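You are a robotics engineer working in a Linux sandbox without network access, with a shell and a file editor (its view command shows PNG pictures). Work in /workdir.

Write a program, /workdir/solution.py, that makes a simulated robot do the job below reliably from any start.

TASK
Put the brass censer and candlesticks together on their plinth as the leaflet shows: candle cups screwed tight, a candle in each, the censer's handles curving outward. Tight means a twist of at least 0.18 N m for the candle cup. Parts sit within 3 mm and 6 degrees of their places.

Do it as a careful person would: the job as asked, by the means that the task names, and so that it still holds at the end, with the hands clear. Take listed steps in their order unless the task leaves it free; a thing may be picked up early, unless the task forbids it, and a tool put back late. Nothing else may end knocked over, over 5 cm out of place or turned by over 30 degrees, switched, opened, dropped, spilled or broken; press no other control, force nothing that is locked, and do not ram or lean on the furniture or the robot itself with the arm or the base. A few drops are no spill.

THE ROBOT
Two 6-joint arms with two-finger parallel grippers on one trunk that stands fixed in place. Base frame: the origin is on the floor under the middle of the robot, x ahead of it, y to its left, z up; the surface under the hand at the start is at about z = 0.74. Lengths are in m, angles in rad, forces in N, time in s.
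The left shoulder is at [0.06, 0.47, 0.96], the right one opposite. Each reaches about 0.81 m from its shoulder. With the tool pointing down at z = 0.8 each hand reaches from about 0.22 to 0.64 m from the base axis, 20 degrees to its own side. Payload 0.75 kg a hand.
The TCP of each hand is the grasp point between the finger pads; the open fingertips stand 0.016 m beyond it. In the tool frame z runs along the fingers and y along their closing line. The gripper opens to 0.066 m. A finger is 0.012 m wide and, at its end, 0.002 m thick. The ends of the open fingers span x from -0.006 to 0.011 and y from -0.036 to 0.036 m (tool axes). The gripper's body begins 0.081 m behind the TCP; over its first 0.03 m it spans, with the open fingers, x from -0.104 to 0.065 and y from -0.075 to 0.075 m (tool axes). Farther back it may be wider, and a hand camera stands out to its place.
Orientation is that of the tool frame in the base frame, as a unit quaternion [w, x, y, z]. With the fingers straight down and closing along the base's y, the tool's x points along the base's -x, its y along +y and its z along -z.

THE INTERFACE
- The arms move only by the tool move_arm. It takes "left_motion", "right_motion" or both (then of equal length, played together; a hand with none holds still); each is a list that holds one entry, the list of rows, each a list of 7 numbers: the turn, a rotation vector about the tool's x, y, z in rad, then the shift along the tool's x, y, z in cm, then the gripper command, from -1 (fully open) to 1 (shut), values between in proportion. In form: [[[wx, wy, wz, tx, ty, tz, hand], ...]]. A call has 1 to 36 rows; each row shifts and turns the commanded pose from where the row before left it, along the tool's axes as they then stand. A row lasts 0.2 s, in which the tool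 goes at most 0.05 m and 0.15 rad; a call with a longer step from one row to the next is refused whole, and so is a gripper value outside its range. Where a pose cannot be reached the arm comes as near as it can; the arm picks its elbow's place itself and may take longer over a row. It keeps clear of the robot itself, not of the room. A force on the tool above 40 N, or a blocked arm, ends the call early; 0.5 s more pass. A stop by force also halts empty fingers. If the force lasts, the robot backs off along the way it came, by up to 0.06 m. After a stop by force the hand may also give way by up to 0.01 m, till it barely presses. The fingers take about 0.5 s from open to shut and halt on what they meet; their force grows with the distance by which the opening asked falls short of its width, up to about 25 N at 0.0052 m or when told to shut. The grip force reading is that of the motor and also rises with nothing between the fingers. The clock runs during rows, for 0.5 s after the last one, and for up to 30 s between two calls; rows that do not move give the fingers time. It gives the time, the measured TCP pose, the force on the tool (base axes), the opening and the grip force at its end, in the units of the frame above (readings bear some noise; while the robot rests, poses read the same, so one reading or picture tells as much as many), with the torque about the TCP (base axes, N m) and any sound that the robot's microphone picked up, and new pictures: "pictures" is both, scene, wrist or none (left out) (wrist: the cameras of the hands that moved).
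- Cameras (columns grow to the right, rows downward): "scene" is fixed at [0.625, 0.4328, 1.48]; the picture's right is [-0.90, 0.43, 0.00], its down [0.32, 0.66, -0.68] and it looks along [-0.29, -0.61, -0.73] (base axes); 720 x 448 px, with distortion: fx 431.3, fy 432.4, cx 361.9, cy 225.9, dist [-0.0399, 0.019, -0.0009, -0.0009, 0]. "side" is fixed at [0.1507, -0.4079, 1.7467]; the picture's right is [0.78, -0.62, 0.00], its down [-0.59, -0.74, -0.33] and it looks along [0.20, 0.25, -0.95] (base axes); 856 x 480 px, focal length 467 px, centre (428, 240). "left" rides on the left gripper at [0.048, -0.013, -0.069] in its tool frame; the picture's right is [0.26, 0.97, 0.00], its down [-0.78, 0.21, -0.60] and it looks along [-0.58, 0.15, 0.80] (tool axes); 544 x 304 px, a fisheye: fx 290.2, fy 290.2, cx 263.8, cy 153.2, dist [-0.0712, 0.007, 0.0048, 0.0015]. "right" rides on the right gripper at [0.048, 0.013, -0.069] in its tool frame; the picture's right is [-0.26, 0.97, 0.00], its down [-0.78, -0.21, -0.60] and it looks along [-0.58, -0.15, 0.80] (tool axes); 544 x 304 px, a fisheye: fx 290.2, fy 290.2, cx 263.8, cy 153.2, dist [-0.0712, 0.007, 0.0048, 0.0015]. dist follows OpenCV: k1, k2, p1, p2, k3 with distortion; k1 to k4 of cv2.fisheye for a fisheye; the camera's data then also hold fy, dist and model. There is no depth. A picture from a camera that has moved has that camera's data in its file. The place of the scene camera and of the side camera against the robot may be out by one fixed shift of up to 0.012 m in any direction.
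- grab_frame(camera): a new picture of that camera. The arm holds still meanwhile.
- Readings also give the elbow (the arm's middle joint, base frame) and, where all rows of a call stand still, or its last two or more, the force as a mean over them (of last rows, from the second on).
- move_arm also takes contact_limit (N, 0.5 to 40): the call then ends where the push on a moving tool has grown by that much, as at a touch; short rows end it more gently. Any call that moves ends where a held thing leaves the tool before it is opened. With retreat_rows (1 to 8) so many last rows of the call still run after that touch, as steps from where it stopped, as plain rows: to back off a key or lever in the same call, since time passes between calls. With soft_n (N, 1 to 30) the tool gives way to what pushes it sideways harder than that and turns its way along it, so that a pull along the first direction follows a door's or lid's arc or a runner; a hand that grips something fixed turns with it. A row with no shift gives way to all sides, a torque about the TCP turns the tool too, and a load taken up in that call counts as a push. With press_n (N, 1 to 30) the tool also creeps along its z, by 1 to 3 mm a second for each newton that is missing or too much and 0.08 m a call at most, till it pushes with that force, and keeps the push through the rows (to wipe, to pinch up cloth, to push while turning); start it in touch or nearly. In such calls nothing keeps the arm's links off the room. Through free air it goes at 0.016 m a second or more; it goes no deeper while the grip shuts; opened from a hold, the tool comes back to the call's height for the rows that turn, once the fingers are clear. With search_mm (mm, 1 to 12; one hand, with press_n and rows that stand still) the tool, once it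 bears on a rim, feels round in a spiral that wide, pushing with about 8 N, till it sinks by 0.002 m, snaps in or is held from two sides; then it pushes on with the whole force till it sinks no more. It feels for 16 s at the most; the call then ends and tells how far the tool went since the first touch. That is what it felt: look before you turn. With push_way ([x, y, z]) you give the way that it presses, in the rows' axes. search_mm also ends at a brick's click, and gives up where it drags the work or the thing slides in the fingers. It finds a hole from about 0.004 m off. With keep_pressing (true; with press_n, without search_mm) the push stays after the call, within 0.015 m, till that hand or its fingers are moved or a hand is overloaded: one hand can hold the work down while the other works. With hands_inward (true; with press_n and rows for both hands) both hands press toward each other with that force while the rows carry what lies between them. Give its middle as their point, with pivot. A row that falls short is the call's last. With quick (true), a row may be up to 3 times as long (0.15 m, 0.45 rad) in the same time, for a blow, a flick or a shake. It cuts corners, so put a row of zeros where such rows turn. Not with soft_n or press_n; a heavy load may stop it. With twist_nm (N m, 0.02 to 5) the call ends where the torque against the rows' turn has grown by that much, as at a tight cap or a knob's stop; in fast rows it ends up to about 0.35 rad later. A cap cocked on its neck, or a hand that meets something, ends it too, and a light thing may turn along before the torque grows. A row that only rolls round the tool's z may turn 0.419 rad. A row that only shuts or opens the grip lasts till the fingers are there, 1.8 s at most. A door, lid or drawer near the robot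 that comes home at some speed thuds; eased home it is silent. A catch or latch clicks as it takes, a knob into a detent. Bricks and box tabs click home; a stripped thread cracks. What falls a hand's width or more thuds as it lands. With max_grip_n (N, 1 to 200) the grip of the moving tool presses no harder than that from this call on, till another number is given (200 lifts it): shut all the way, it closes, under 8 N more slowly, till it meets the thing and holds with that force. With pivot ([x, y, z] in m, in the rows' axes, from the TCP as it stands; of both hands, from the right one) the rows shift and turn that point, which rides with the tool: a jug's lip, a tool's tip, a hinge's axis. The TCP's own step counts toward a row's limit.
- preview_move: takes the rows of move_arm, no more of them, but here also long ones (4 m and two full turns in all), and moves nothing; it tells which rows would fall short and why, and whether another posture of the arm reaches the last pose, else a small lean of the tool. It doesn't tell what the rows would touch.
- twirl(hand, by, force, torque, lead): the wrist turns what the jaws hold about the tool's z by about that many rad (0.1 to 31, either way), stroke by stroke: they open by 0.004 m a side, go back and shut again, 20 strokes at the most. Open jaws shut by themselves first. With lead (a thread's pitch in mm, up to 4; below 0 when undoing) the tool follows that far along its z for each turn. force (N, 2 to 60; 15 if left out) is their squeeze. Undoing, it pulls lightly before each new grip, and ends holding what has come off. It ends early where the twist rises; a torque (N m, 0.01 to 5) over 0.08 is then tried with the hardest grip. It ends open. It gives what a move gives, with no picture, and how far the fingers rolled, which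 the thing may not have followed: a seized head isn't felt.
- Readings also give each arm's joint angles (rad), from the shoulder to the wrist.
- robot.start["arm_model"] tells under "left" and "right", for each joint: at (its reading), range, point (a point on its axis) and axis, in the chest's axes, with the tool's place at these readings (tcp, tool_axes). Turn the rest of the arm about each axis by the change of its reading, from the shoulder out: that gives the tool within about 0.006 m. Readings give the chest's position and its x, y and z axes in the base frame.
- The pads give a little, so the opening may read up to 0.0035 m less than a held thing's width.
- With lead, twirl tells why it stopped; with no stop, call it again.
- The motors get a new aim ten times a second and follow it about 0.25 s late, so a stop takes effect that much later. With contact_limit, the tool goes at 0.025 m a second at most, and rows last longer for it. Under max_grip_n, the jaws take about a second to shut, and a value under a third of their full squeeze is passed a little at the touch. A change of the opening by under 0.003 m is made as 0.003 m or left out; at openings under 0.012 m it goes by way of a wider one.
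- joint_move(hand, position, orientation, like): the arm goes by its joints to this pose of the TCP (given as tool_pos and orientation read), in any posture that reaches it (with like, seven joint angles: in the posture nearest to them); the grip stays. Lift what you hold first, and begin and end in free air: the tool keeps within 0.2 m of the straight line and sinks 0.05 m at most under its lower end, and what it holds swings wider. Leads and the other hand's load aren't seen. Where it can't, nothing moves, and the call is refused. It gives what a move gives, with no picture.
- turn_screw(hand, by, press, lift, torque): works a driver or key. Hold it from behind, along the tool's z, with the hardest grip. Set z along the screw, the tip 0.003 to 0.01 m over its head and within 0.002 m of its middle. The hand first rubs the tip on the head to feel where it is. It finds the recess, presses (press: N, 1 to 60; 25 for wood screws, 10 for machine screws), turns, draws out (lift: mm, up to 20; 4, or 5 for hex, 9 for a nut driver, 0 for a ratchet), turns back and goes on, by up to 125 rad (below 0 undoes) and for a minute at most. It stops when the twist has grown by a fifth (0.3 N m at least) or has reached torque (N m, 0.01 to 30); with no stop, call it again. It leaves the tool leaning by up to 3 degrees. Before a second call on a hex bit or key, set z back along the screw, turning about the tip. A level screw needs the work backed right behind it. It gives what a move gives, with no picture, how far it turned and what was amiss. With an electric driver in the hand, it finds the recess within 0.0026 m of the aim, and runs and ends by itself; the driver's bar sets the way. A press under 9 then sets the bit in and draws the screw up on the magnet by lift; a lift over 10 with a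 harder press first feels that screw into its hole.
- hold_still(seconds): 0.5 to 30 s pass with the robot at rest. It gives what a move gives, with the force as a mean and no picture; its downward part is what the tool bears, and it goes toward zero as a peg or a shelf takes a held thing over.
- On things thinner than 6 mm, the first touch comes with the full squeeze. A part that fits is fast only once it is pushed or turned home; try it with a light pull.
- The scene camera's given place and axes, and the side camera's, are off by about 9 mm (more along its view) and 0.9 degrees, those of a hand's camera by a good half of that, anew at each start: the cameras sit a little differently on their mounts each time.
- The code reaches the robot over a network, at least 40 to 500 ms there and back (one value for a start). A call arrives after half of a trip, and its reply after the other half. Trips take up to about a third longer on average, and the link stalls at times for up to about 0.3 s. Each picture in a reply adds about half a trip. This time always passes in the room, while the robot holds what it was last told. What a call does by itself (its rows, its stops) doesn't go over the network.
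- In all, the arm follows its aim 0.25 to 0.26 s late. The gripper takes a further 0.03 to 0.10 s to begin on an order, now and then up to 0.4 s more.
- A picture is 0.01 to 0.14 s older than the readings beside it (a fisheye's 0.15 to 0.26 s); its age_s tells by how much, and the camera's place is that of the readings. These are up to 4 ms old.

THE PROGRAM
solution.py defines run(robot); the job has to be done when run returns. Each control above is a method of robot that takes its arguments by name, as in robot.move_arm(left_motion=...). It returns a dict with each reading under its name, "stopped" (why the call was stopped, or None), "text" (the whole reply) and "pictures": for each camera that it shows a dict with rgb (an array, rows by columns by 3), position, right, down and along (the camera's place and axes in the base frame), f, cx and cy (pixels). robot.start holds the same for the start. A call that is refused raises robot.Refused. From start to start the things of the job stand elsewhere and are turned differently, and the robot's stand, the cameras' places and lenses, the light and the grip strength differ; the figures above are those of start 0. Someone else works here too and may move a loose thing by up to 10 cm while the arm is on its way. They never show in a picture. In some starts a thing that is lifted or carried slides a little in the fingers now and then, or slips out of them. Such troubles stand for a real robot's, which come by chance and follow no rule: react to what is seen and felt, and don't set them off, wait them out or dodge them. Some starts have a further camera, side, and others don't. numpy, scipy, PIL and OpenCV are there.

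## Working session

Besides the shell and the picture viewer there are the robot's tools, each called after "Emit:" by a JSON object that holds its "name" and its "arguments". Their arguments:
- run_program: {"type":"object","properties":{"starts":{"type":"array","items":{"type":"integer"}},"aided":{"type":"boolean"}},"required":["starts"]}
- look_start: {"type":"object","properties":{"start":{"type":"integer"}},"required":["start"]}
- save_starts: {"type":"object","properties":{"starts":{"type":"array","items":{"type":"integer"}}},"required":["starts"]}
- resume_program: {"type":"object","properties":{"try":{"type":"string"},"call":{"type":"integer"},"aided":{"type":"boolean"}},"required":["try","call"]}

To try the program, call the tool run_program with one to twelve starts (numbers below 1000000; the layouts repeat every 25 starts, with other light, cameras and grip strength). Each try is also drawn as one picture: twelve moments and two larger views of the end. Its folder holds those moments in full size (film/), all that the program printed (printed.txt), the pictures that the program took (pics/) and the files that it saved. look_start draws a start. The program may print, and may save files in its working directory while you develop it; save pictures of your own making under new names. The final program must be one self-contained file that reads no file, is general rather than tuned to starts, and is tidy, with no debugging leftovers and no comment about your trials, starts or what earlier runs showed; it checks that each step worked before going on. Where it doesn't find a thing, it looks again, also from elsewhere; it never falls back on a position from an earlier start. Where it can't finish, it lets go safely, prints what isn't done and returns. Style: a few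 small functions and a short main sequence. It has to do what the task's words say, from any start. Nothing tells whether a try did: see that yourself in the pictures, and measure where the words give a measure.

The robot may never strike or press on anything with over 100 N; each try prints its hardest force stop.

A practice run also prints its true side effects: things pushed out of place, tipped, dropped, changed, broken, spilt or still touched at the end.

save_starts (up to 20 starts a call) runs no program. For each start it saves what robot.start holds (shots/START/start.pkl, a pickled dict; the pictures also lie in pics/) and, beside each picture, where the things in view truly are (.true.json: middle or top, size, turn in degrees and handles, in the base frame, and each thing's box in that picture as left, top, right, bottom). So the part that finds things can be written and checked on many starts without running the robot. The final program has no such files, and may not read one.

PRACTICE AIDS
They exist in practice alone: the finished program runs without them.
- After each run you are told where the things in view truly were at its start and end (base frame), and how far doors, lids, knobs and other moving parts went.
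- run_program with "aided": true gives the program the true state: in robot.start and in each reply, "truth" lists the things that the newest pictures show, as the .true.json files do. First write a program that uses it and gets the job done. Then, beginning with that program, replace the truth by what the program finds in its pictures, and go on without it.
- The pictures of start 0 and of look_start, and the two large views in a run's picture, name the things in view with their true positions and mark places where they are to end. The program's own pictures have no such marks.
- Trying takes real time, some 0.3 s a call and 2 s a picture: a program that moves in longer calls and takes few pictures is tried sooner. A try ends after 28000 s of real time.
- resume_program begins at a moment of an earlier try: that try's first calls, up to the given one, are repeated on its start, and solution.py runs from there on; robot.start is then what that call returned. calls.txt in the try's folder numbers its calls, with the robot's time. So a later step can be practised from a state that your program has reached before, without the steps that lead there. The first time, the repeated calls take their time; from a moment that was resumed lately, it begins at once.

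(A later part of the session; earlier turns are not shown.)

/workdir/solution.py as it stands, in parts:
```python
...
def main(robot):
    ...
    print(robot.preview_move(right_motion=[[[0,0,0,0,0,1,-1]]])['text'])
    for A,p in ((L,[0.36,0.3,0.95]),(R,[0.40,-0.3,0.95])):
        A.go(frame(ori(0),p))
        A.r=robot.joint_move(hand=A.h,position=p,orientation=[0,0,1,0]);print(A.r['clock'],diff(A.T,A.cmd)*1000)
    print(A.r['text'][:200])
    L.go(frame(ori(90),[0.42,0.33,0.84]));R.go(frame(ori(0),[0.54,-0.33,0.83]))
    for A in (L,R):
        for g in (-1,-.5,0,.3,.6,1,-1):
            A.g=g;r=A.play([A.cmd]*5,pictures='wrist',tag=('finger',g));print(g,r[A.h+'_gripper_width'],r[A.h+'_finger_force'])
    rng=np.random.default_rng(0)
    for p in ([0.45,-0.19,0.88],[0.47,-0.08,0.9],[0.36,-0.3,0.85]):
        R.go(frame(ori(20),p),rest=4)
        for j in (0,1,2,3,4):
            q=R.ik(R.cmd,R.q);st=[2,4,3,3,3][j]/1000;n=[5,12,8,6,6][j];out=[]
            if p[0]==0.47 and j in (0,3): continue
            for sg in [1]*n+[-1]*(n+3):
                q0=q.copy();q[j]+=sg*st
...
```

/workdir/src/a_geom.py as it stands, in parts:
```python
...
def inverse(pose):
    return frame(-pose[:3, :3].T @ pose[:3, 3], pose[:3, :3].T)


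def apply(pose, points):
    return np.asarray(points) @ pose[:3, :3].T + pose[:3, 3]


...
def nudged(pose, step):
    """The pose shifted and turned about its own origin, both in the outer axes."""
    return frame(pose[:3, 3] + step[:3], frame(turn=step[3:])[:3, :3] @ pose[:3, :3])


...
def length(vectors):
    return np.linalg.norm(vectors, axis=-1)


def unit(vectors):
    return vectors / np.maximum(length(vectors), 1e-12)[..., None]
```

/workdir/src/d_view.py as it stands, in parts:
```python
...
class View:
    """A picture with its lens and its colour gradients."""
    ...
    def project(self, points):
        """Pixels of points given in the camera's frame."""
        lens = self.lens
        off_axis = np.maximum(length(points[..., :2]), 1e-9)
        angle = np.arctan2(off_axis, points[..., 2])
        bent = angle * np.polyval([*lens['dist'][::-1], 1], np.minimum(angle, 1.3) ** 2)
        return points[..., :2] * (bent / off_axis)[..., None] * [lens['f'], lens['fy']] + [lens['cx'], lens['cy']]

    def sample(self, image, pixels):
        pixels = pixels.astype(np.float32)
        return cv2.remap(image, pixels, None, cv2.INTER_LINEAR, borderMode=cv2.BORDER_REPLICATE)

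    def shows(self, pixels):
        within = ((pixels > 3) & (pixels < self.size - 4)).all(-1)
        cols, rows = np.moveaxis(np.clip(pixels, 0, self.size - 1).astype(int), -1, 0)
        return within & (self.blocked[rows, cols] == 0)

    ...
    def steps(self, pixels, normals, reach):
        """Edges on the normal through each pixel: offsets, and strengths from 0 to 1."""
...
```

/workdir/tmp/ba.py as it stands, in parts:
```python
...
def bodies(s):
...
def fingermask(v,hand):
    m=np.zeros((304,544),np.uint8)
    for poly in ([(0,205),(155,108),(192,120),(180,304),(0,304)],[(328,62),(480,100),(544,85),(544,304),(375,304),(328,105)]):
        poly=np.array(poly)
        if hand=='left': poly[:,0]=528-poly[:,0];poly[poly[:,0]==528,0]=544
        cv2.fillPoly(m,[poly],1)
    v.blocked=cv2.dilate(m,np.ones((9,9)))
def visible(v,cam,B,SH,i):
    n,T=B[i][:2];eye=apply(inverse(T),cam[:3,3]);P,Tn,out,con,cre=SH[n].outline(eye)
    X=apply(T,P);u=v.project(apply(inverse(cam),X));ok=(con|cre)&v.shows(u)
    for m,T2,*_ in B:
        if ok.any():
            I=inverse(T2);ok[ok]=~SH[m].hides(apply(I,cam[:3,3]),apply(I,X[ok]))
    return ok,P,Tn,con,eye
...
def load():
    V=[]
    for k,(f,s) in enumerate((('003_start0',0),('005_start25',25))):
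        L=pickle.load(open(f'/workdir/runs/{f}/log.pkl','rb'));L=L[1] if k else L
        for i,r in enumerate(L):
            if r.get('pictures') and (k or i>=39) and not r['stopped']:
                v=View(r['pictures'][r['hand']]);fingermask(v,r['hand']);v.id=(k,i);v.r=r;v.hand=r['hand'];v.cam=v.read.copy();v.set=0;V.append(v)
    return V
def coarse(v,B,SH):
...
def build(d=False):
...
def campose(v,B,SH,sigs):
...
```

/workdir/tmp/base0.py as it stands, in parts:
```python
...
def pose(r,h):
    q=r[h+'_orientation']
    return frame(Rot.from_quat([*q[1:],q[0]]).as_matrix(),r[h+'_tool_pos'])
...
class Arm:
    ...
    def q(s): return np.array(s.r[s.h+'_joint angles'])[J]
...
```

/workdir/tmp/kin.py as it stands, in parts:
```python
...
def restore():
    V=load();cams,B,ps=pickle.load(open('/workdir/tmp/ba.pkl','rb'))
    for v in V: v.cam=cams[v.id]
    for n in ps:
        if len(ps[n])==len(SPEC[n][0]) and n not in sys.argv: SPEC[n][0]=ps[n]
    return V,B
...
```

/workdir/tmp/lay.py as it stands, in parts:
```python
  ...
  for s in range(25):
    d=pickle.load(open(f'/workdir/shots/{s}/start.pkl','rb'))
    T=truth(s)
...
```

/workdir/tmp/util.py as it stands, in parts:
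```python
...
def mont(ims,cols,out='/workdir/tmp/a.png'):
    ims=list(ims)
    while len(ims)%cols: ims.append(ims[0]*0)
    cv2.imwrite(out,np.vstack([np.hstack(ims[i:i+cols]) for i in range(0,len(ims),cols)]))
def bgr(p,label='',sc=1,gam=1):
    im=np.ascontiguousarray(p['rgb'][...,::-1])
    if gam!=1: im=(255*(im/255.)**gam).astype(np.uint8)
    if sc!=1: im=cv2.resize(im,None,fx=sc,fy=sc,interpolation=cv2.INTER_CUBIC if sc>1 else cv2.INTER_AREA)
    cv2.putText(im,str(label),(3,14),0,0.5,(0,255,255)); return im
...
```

View /workdir/tmp/a.png

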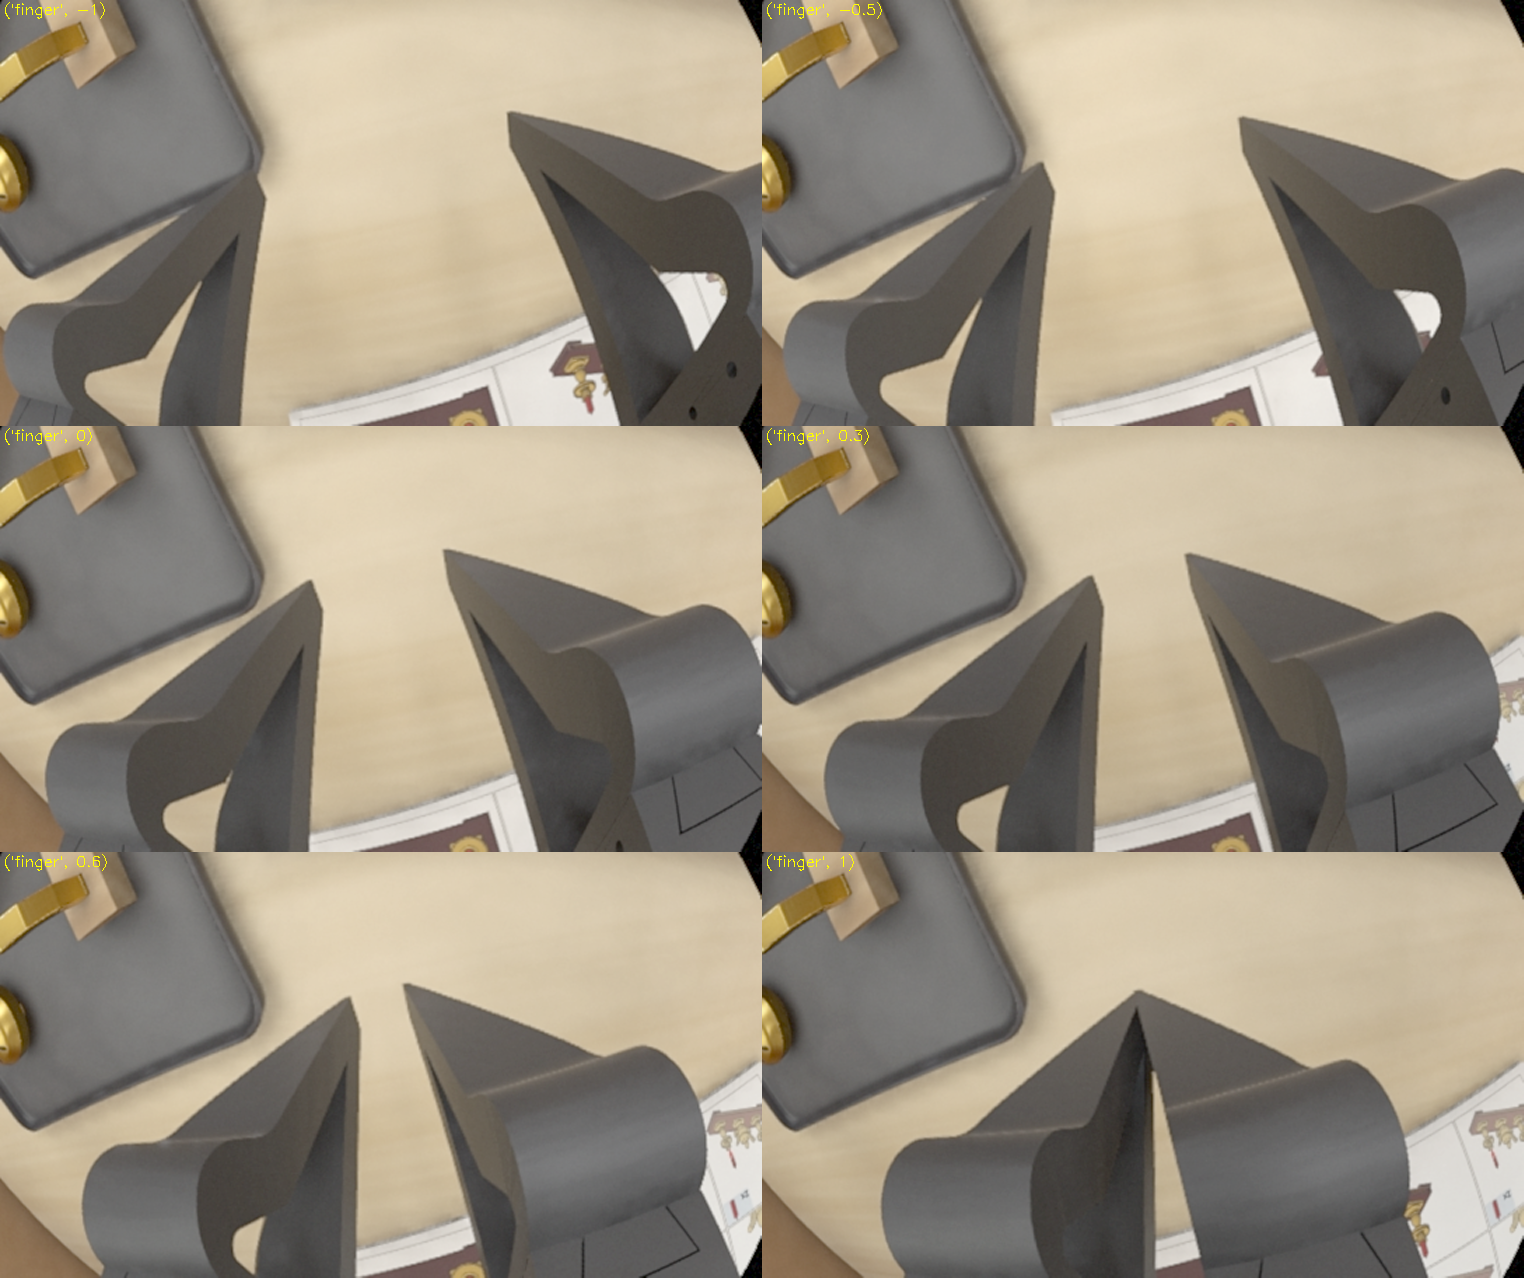

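```bash
cd /workdir
cd tmp; cat > fing.py <<'E'
from ba import *
from scipy.optimize import least_squares
import base0
S,L=pickle.load(open('/workdir/runs/006_start2/log.pkl','rb'))
F=[r for r in L if r.get('pictures') and r['hand']=='right']
v=View(F[0]['pictures']['right']);M=inverse(base0.pose(F[0],'right'))@v.read;print(M)
lab=[(.066,-1,0,[(254,170),(266,198),(241,426),(87,302),(45,303),(4,355)]),(.066,1,0,[(508,111),(510,147),(627,426),(728,171),None,None]),
(.0331,-1,426,[(311,580),(323,610),(309,852),(122,719),(85,721),(45,778)]),(.0331,1,426,[(444,549),(448,580),(535,852),(662,617),(705,604),None]),
(.013,-1,852,[(350,997),(360,1028),(357,1278),(176,1136),(120,1143),(82,1210)]),(.013,1,852,[(404,983),None,(490,1278),(604,1057),(643,1045),(708,1160)])]
def res(x):
    C=inverse(nudged(M,np.r_[x[:3]*MM,0,0,0]));o=[]
    P=np.array([(x[3],x[4],16),(-x[3],x[4],16),(x[5],x[6],-30),(x[7],x[8],-15),x[9:12],x[12:15]])*MM
    for w,s,oy,pts in lab:
        u=v.project(apply(C,(P+[0,w/2,0])*[1,s,1]))
        for k,p in enumerate(pts):
            if p is None: continue
            p=(np.array(p)-[0,oy]+.5)/1.4-.5
            if k in(2,3): d=unit(u[k]-u[3-k]);e=p-u[k];o.append(d[0]*e[1]-d[1]*e[0])
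            else: o+=list((p-u[k])*(1 if k<2 else .1))
    return np.array(o)
r=least_squares(res,[0,0,0,5,0,-10,0,8,15,10,20,-20,10,30,-30]);print(r.x,r.fun)
E
python3 fing.py
```

```text
[[-0.25 -0.78 -0.58  0.05]
 [ 0.97 -0.2  -0.15  0.01]
 [ 0.   -0.6   0.8  -0.07]
 [ 0.    0.    0.    1.  ]]
[ -0.94  -3.12  -5.54   4.75   0.5  -22.88   4.67   8.49  17.8   18.53  30.43 -40.91  22.19  25.29 -58.56] [ 0.52  0.36 -0.37  0.1   1.26 -3.77  0.15 -0.07  0.12 -0.57  1.56 -0.43  0.52  1.85  1.16 -0.79  0.43 -0.15  0.71 -0.38  1.24  3.79 -0.01 -0.25  0.13 -1.25  0.81 -0.5  -0.76 -1.78  4.14 -0.11  0.47
  0.11  1.26  0.14  1.1  -0.1   0.57 -0.66 -0.01 -0.19  0.15 -1.15  0.62 -0.81 -2.98  0.77 -0.2   0.21  0.75  1.77]
```

```bash
cd /workdir/tmp && cat > col.py <<'E'
from kin import *
V,B0=restore();SH,_=build()
import base0
out={};VS=[]
for s in range(40):
    S=pickle.load(open(f'/workdir/shots/{s}/start.pkl','rb'));B=bodies(s)
    for h in('left','right'):
        v=View(S['pictures'][h]);fingermask(v,h);v.cam=v.read.copy();b=coarse(v,B,SH);q=campose(v,B,SH,[4,3,3,2,2,1.5])
        if q[0]<.58: print(s,h,'bad',b[0],q);continue
        VS.append(gap(v.cam,v.read))
        def put(n,X):
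            u=v.project(apply(inverse(v.cam),X));ok=v.shows(u)
            if ok.any(): out.setdefault(n,[]).append((s,h,v.sample(v.colour,u[ok][None])[0]))
        for i,(n,T) in enumerate(B):
            ok,P,Tn,con,eye=visible(v,v.cam,B,SH,i)
            if ok.sum()<30: continue
            c=(SH[n].low+SH[n].high)/2;Q=P[ok]*.6+.4*c
            if n in('foot','handle'):continue
            put(n if n in('plinth','candle','rack','crack') else 'brass',apply(T,Q))
            if n=='plinth': put('table',apply(T,np.c_[np.linspace(-.08,.08,20),np.tile([.085,-.085],10),np.zeros(20)]))
            a=np.linspace(0,6.28,20)
            if n=='pan': put('red',apply(T,np.c_[.042*np.cos(a),.042*np.sin(a),0*a]))
            if n=='lid': put('black',apply(T,np.c_[.036*np.cos(a),.036*np.sin(a),0*a]))
pickle.dump(out,open('col.pkl','wb'));VS=np.array(VS)*[1e3,1e3,1e3,57,57,57];print(VS.mean(0),VS.std(0),abs(VS).max(0))
im=np.full((800,1600,3),255,np.uint8)
for n,c in dict(brass=(0,180,220),plinth=(80,0,80),candle=(0,0,255),rack=(0,160,0),crack=(0,255,0),table=(255,200,0),red=(255,0,255),black=(0,0,0)).items():
    X=np.vstack([o[2] for o in out[n]])+4;X=X[np.random.permutation(len(X))[:3000]]
    for r,g,b in X:
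        cv2.circle(im,(int(100+450*np.log(r/g)),int(700-350*np.log(g/b))),1,c,-1);cv2.circle(im,(int(900+450*np.log(r/g)),int(790-3*r)),1,c,-1)
    M=np.array([np.median(o[2],0) for o in out[n]])+4;F=np.c_[np.log(M[:,0]/M[:,1]),np.log(M[:,1]/M[:,2]),M[:,0]];print(n,len(M),F.min(0),F.mean(0),F.max(0))
cv2.imwrite('a.png',im)
E
python3 col.py
```

```text
1 right bad 0.3848143686327789 (np.float64(0.49580099750429646), 1408)
4 left bad 0.3579218937637712 (np.float64(0.5554249152276163), 2352)
7 right bad 0.4600599597662696 (np.float64(0.5588855521465493), 1795)
8 right bad 0.4374516921074412 (np.float64(0.4637189211582844), 2114)
9 right bad 0.44804526421361807 (np.float64(0.5285853083639415), 2661)
10 right bad 0.441550030110347 (np.float64(0.5422667765997373), 1820)
13 right bad 0.4204883734400996 (np.float64(0.5606606960384647), 1412)
14 right bad 0.40277445297823283 (np.float64(0.49939419089087084), 1391)
16 right bad 0.36894542697149435 (np.float64(0.5067339017125683), 1687)
17 right bad 0.4524075079721875 (np.float64(0.5132557917846441), 1935)
18 right bad 0.506384540347521 (np.float64(0.5625626205537715), 2133)
26 right bad 0.37663771690360653 (np.float64(0.44737887613698063), 2457)
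29 left bad 0.3522615278348802 (np.float64(0.48860786314218596), 1870)
29 right bad 0.48922570893007816 (np.float64(0.5493441931160594), 1730)
30 right bad 0.4257166987609716 (np.float64(0.5580836258222405), 1609)
32 right bad 0.45178297186762983 (np.float64(0.5509493691297503), 1756)
34 right bad 0.47378210152830086 (np.float64(0.5449466383809366), 1855)
35 right bad 0.4674151104913937 (np.float64(0.5238735682267134), 1391)
36 right bad 0.5182757420373402 (np.float64(0.5680189128737848), 1648)
37 right bad 0.4258081490638761 (np.float64(0.5419980726584923), 2104)
39 right bad 0.41021383424863994 (np.float64(0.49776901352112307), 1819)
[ 0.07  0.43  2.14 -0.39  0.08  0.05] [6.99 7.91 6.52 1.62 2.2  1.25] [23.21 22.19 14.1   4.92  4.4   2.46]
brass 328 [-0.04  0.04  4.28] [  0.41   1.06 134.99] [  1.42   2.03 258.88]
plinth 56 [ 0.26  0.04 62.47] [ 0.47  0.12 88.93] [  0.73   0.2  134.6 ]
candle 82 [ 0.52  0.12 71.24] [  1.49   0.26 139.48] [  1.76   0.43 187.96]
rack 25 [ 0.12  0.07 45.99] [  0.25   0.39 135.65] [  0.31   0.6  179.54]
crack 50 [ 0.22  0.1  89.6 ] [  0.42   0.4  117.11] [  1.25   0.49 155.06]
table 57 [ 0.09  0.07 42.24] [  0.16   0.31 173.53] [  0.24   0.38 233.74]
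red 96 [ 0.49  0.01 85.56] [  0.62   0.06 113.52] [  0.77   0.19 152.71]
black 12 [-0.01 -0.01 53.83] [ 0.04  0.05 62.85] [ 0.16  0.11 75.08]
```

View /workdir/tmp/a.png

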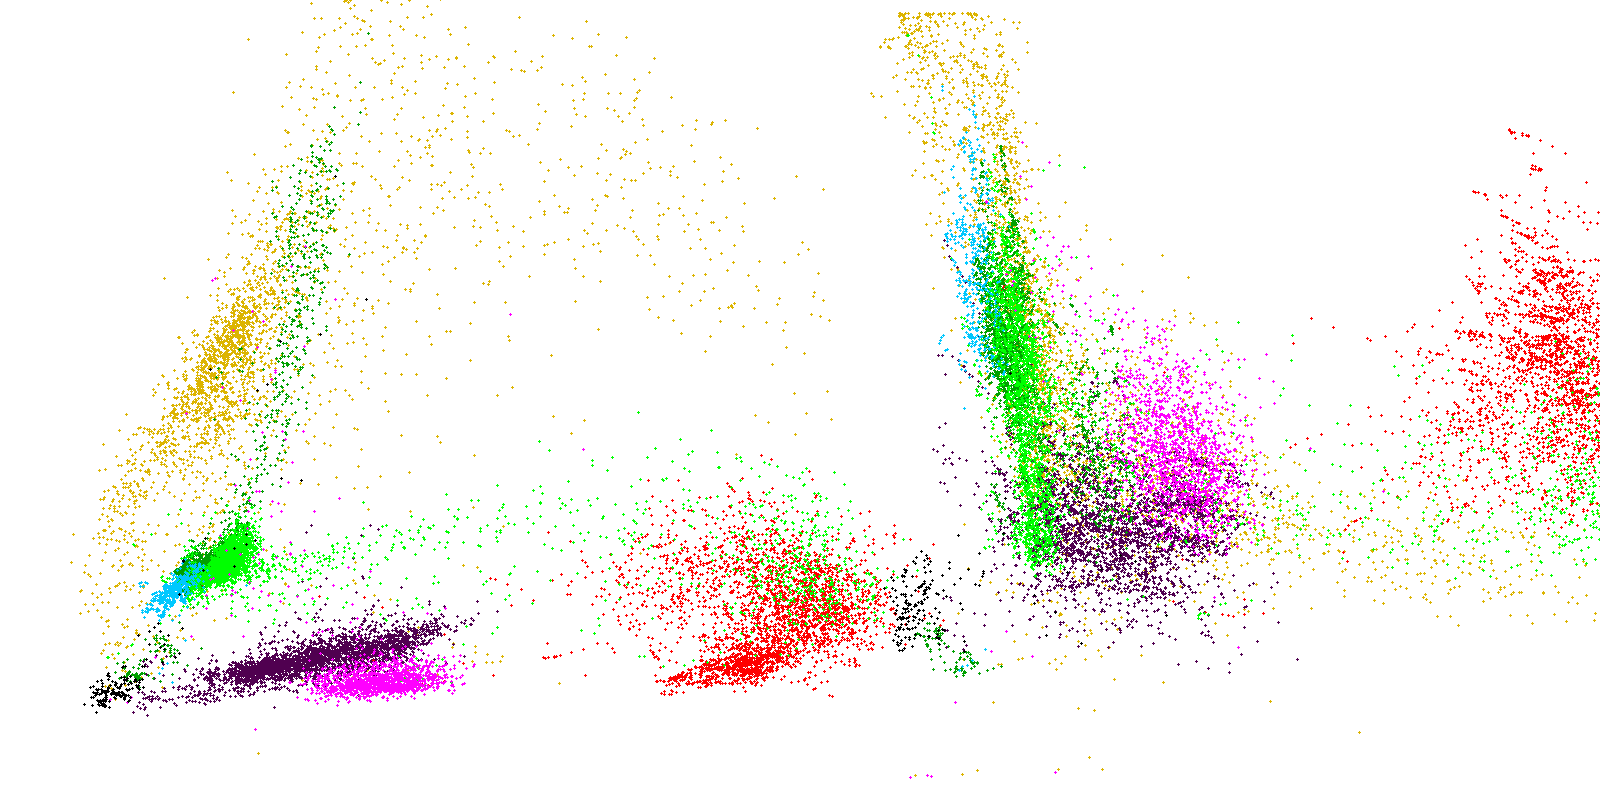

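```bash
cd /workdir
cd tmp; cat > fing2.py <<'E'
from ba import *
import base0
S,L=pickle.load(open('/workdir/runs/006_start2/log.pkl','rb'))
items=[]
for r in L:
    if r.get('pictures') and r[r['hand']+'_gripper_width']>.01: items.append((r['hand']+'2',r,r['hand']))
for s in range(40):
    S=pickle.load(open(f'/workdir/shots/{s}/start.pkl','rb'))
    for h in('left','right'): items.append((h+str(s),S,h))
keys=sorted({k for k,_,_ in items});mount={k:np.zeros(6) for k in keys}
VV=[]
for k,r,h in items:
    v=View(r['pictures'][h]);v.k=k;v.M=inverse(base0.pose(r,h))@v.read;v.w=r[h+'_gripper_width'];VV.append(v)
x=np.array([5,0.3,0.5,-14,1,8.5,18])
def pts(x,w):
    A=np.array([x[0],x[1],16]);B=np.array([-x[0],x[2],16]);C=np.array([x[3],x[4],-10]);E=np.array([x[5],x[6],-15]);P=[];T=[];O=[]
    for a,b,t,o in((A,B,np.linspace(.2,.8,8),(0,-1,0)),(B,C,np.linspace(.1,1,16),(0,-1,0)),(A,E,np.linspace(.1,.75,16),(1,0,1))):
        for s in(-1,1):
            P.append((a+t[:,None]*(b-a)+[0,w*500,0])*[1,s,1]);T.append(np.tile(unit(b-a)*[1,s,1],(len(t),1)));O.append(np.tile(np.array(o)*[1,s,1],(len(t),1)))
    return np.vstack(P)*MM,np.vstack(T),np.vstack(O)
def geo(v,x,m):
    P,T,O=pts(x,v.w);C=inverse(nudged(v.M,m));u=v.project(apply(C,P));n=unit(v.project(apply(C,P+T*1e-4))-u)[:,::-1]*[1,-1]
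    n*=np.sign(((v.project(apply(C,P+O*1e-4))-u)*n).sum(1))[:,None];return u,n
for v in VV:
    if mount[v.k].any(): continue
    P,T,O=pts(x,v.w);u,n=geo(v,x,np.zeros(6));g=np.stack(np.meshgrid(*[np.arange(-13,13.1,.7)*MM]*3),-1).reshape(-1,3)
    U=v.project(apply(inverse(v.M),P[::3]-g[:,None]));n=n[::3];sc=[]
    for k in range(0,len(U),20000):
        a=v.sample(v.colour,U[k:k+20000]-2*n);b=v.sample(v.colour,U[k:k+20000]+2*n);d=length(a-b);sc.append((d/(d+15)*np.clip((95-a.max(-1))/30,0,1)*np.clip((22-np.ptp(a,axis=-1))/10,0,1)).mean(1))
    mount[v.k][:3]=g[np.concatenate(sc).argmax()]
for sig in(3,3,2,2,2,1.5,1.5,1,1,1,1):
    n=7+6*len(keys);H=np.zeros((n,n));g=np.zeros(n);q=[]
    for v in VV:
        m=mount[v.k];u,nn=geo(v,x,m);J=np.stack([((geo(v,x+d[:7],m+d[7:])[0]-u)*nn).sum(1)/1e-6 for d in np.eye(13)*1e-6],1)
        off,st=v.steps(u,nn,max(3,int(sig*2.5)));w=st*np.exp(-off**2/2/sig**2);W=w.sum(1);r=(w*off).sum(1)/(W+1e-9);W=W/(W+.15)*4;q.append((W.mean()/4,np.sqrt(W@r**2/W.sum())))
        ii=np.r_[0:7,7+6*keys.index(v.k)+np.arange(6)];H[np.ix_(ii,ii)]+=J.T*W@J;g[ii]+=J.T@(W*r)
    pr=np.r_[[.1]*7,np.tile([1/.004**2]*3+[1/.006**2]*3,len(keys))];g[7:]-=pr[7:]*np.concatenate([mount[k] for k in keys])
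    d=np.linalg.solve(H+np.diag(pr),g);x=x+d[:7]
    for i,k in enumerate(keys): mount[k]+=d[7+6*i:13+6*i]
print(x,np.percentile(q,[0,10,50,90,100],axis=0).T)
for h in 'lr':
    M=np.array([mount[k] for k in keys if k[0]==h])*[1e3,1e3,1e3,57,57,57];print(np.median(M,0),M.std(0),abs(M).max(0))
print([ (k,(mount[k][:3]*1000).round(1).tolist()) for k in('left0','left25','right0','right25')])
ims=[]
for v in VV[6:12]+VV[12:18]:
    im=bgr(v.lens,v.k,1,.6)
    for p in geo(v,x,mount[v.k])[0]: cv2.circle(im,np.int32(p+.5),0,(0,255,0))
    C=inverse(nudged(v.M,mount[v.k]))
    for piece in ([(5,0,16),(-5,0,16),(-27,0,-45),(12,0,-45),(10,21,-19),(-18,21,-19)],[(10,19,-17),(12,31,-21),(13,36,-32),(17,33,-55),(-25,36,-30),(-30,0,-55),(12,0,-55),(-30,55,-60)]):
        for s in(-1,1):
            u=v.project(apply(C,(np.array(piece)+[0,v.w*500,0])*[MM,s*MM,MM]));cv2.polylines(im,[cv2.convexHull(np.int32(u))],True,(0,0,255))
    ims.append(im)
mont(ims,3)
E
python3 fing2.py
```

```text
[  5.14   0.14  -0.04 -14.16   2.38  10.71  15.48] [[0.47 0.72 0.8  0.84 0.85]
 [0.12 0.18 0.26 0.44 0.59]]
[-4.49  0.26  0.49 -0.15  0.04 -0.11] [3.92 2.99 5.07 0.26 0.23 0.37] [12.72  8.97 12.48  0.68  0.66  0.89]
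[-3.42  0.82 -1.74 -0.08 -0.03  0.15] [4.27 3.31 5.32 0.24 0.26 0.4 ] [11.17  7.87 12.64  0.6   0.91  1.35]
[('left0', [0.1, -3.7, -2.4]), ('left25', [-6.8, 3.2, 0.2]), ('right0', [-3.4, 4.3, -7.3]), ('right25', [2.1, 2.3, -8.4])]
```

View /workdir/tmp/a.png

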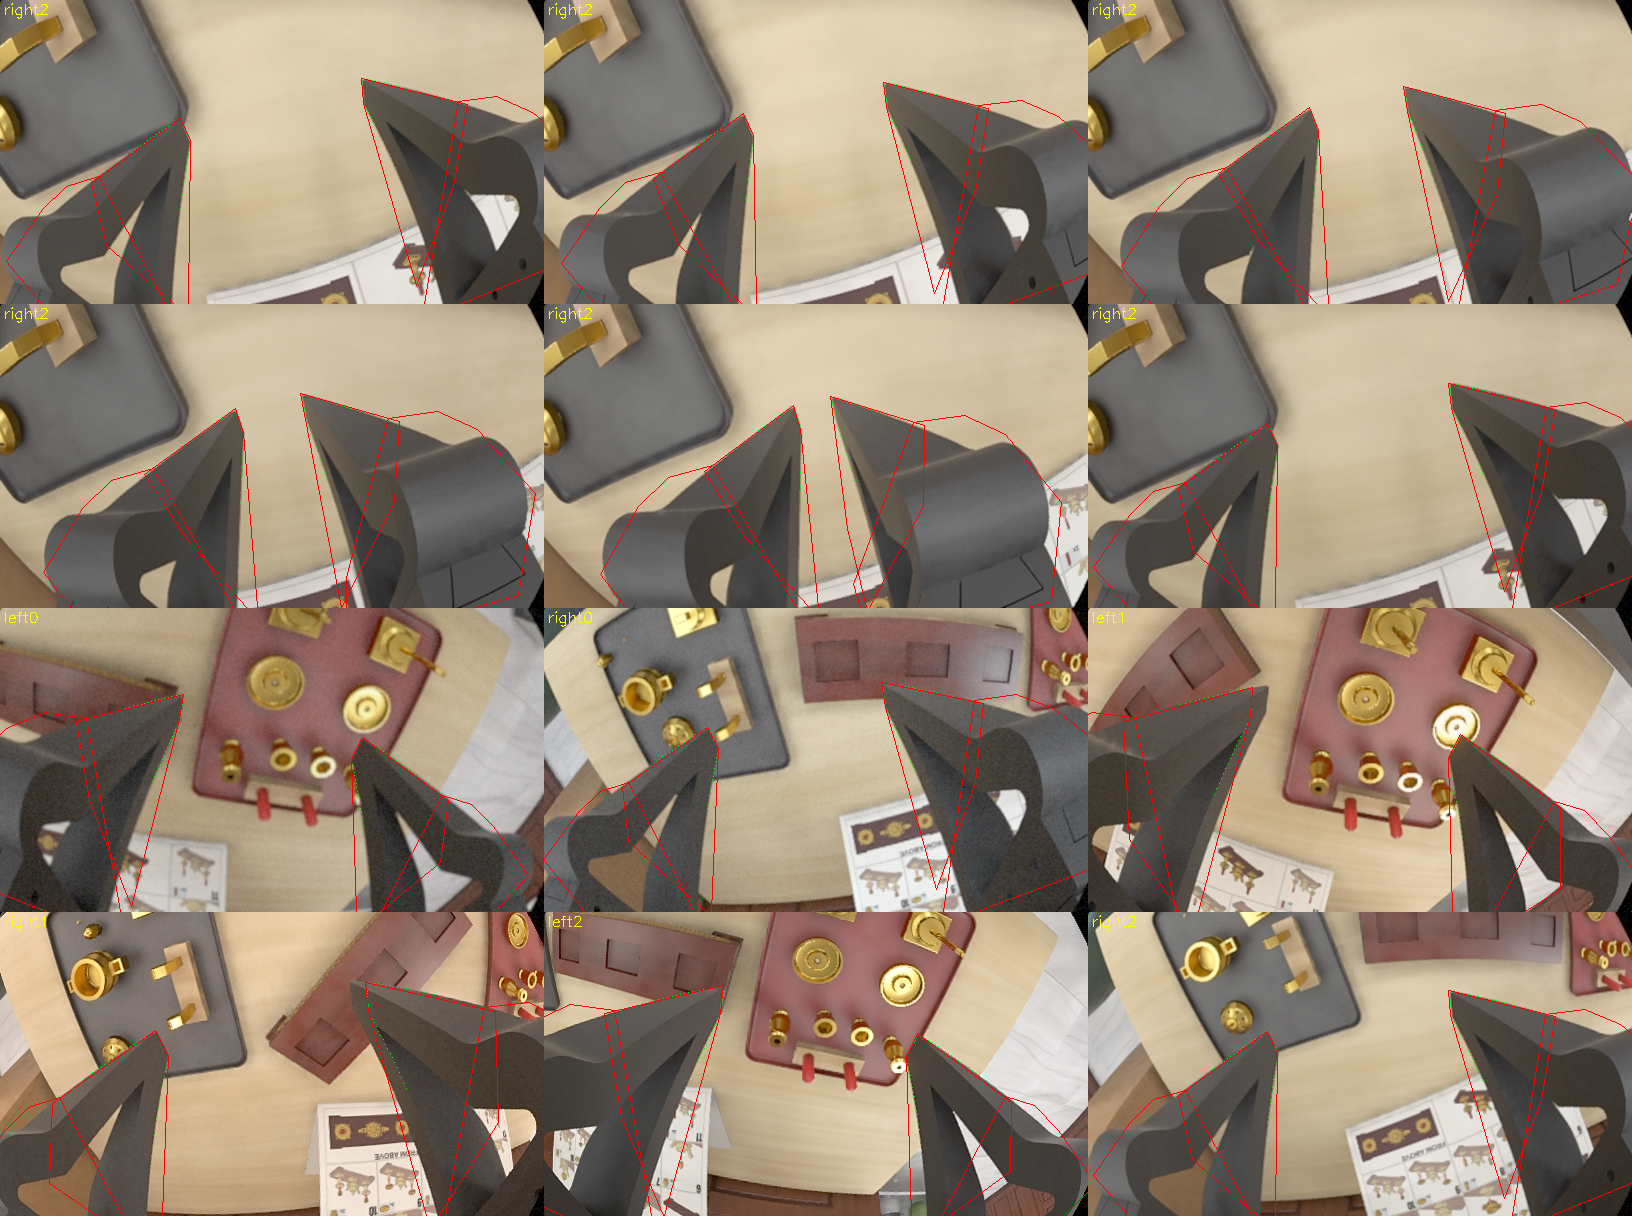

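```bash
cd /workdir; ls -la . src tmp runs | head -120
```

```text
.:
total 44
drwxr-xr-x  8 agent agent 4096 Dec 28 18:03 .
drwxr-xr-x 22 root  root  4096 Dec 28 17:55 ..
drwxr-xr-x  2 agent agent 4096 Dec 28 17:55 pics
drwxr-xr-x  6 agent agent 4096 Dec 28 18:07 runs
drwxr-xr-x 42 agent agent 4096 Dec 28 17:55 shots
-rw-r--r--  1 agent agent 4971 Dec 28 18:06 solution.py
drwxr-xr-x  2 agent agent 4096 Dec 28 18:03 src
drwxr-xr-x  3 agent agent 4096 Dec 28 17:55 start0
drwxr-xr-x  2 agent agent 4096 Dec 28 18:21 tmp

runs:
total 24
drwxr-xr-x 6 agent agent 4096 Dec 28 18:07 .
drwxr-xr-x 8 agent agent 4096 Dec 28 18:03 ..
drwxr-xr-x 2 agent agent 4096 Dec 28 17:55 003_start0
drwxr-xr-x 2 agent agent 4096 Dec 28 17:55 004_start25
drwxr-xr-x 4 agent agent 4096 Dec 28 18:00 005_start25
drwxr-xr-x 4 agent agent 4096 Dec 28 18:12 006_start2

src:
total 24
drwxr-xr-x 2 agent agent 4096 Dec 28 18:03 .
drwxr-xr-x 8 agent agent 4096 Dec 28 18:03 ..
-rw-r--r-- 1 agent agent 1771 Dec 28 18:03 a_geom.py
-rw-r--r-- 1 agent agent 7215 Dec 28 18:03 b_shape.py
-rw-r--r-- 1 agent agent 2700 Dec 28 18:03 d_view.py

tmp:
total 6160
drwxr-xr-x 2 agent agent    4096 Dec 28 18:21 .
drwxr-xr-x 8 agent agent    4096 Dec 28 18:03 ..
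-rw-r--r-- 1 agent agent 2779523 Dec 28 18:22 a.png
-rw-r--r-- 1 agent agent 2376102 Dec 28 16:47 b.png
-rw-r--r-- 1 agent agent   18768 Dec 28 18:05 ba.pkl
-rw-r--r-- 1 agent agent    5183 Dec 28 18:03 ba.py
-rw-r--r-- 1 agent agent    1926 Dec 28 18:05 ba2.py
-rw-r--r-- 1 agent agent    3056 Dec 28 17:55 base0.py
-rw-r--r-- 1 agent agent 1066503 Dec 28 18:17 col.pkl
-rw-r--r-- 1 agent agent    1974 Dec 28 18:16 col.py
-rw-r--r-- 1 agent agent    1325 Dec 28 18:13 fing.py
-rw-r--r-- 1 agent agent    3449 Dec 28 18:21 fing2.py
-rw-r--r-- 1 agent agent    1910 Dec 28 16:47 k1.py
-rw-r--r-- 1 agent agent    3224 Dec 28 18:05 kin.py
-rw-r--r-- 1 agent agent    1427 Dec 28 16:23 lay.py
-rw-r--r-- 1 agent agent    2365 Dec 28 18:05 specs.py
-rw-r--r-- 1 agent agent    1820 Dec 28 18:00 util.py
Avoid wrist singularity (wrist pitch joint < .3): it flips and arm goes wild. Real time ~2 s/picture.
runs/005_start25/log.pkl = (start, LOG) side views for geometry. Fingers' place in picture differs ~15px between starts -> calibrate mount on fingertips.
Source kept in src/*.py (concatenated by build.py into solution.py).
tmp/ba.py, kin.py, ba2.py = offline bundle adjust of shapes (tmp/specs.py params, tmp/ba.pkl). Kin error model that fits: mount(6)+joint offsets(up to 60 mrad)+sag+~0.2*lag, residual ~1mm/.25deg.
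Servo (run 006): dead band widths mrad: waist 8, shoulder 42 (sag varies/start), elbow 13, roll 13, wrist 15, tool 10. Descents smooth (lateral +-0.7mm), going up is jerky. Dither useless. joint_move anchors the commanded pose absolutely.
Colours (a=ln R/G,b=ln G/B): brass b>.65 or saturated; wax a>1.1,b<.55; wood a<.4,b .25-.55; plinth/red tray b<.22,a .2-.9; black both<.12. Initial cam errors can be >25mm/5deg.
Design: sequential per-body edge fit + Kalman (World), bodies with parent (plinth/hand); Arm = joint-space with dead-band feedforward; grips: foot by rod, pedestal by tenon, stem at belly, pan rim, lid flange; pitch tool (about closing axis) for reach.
```

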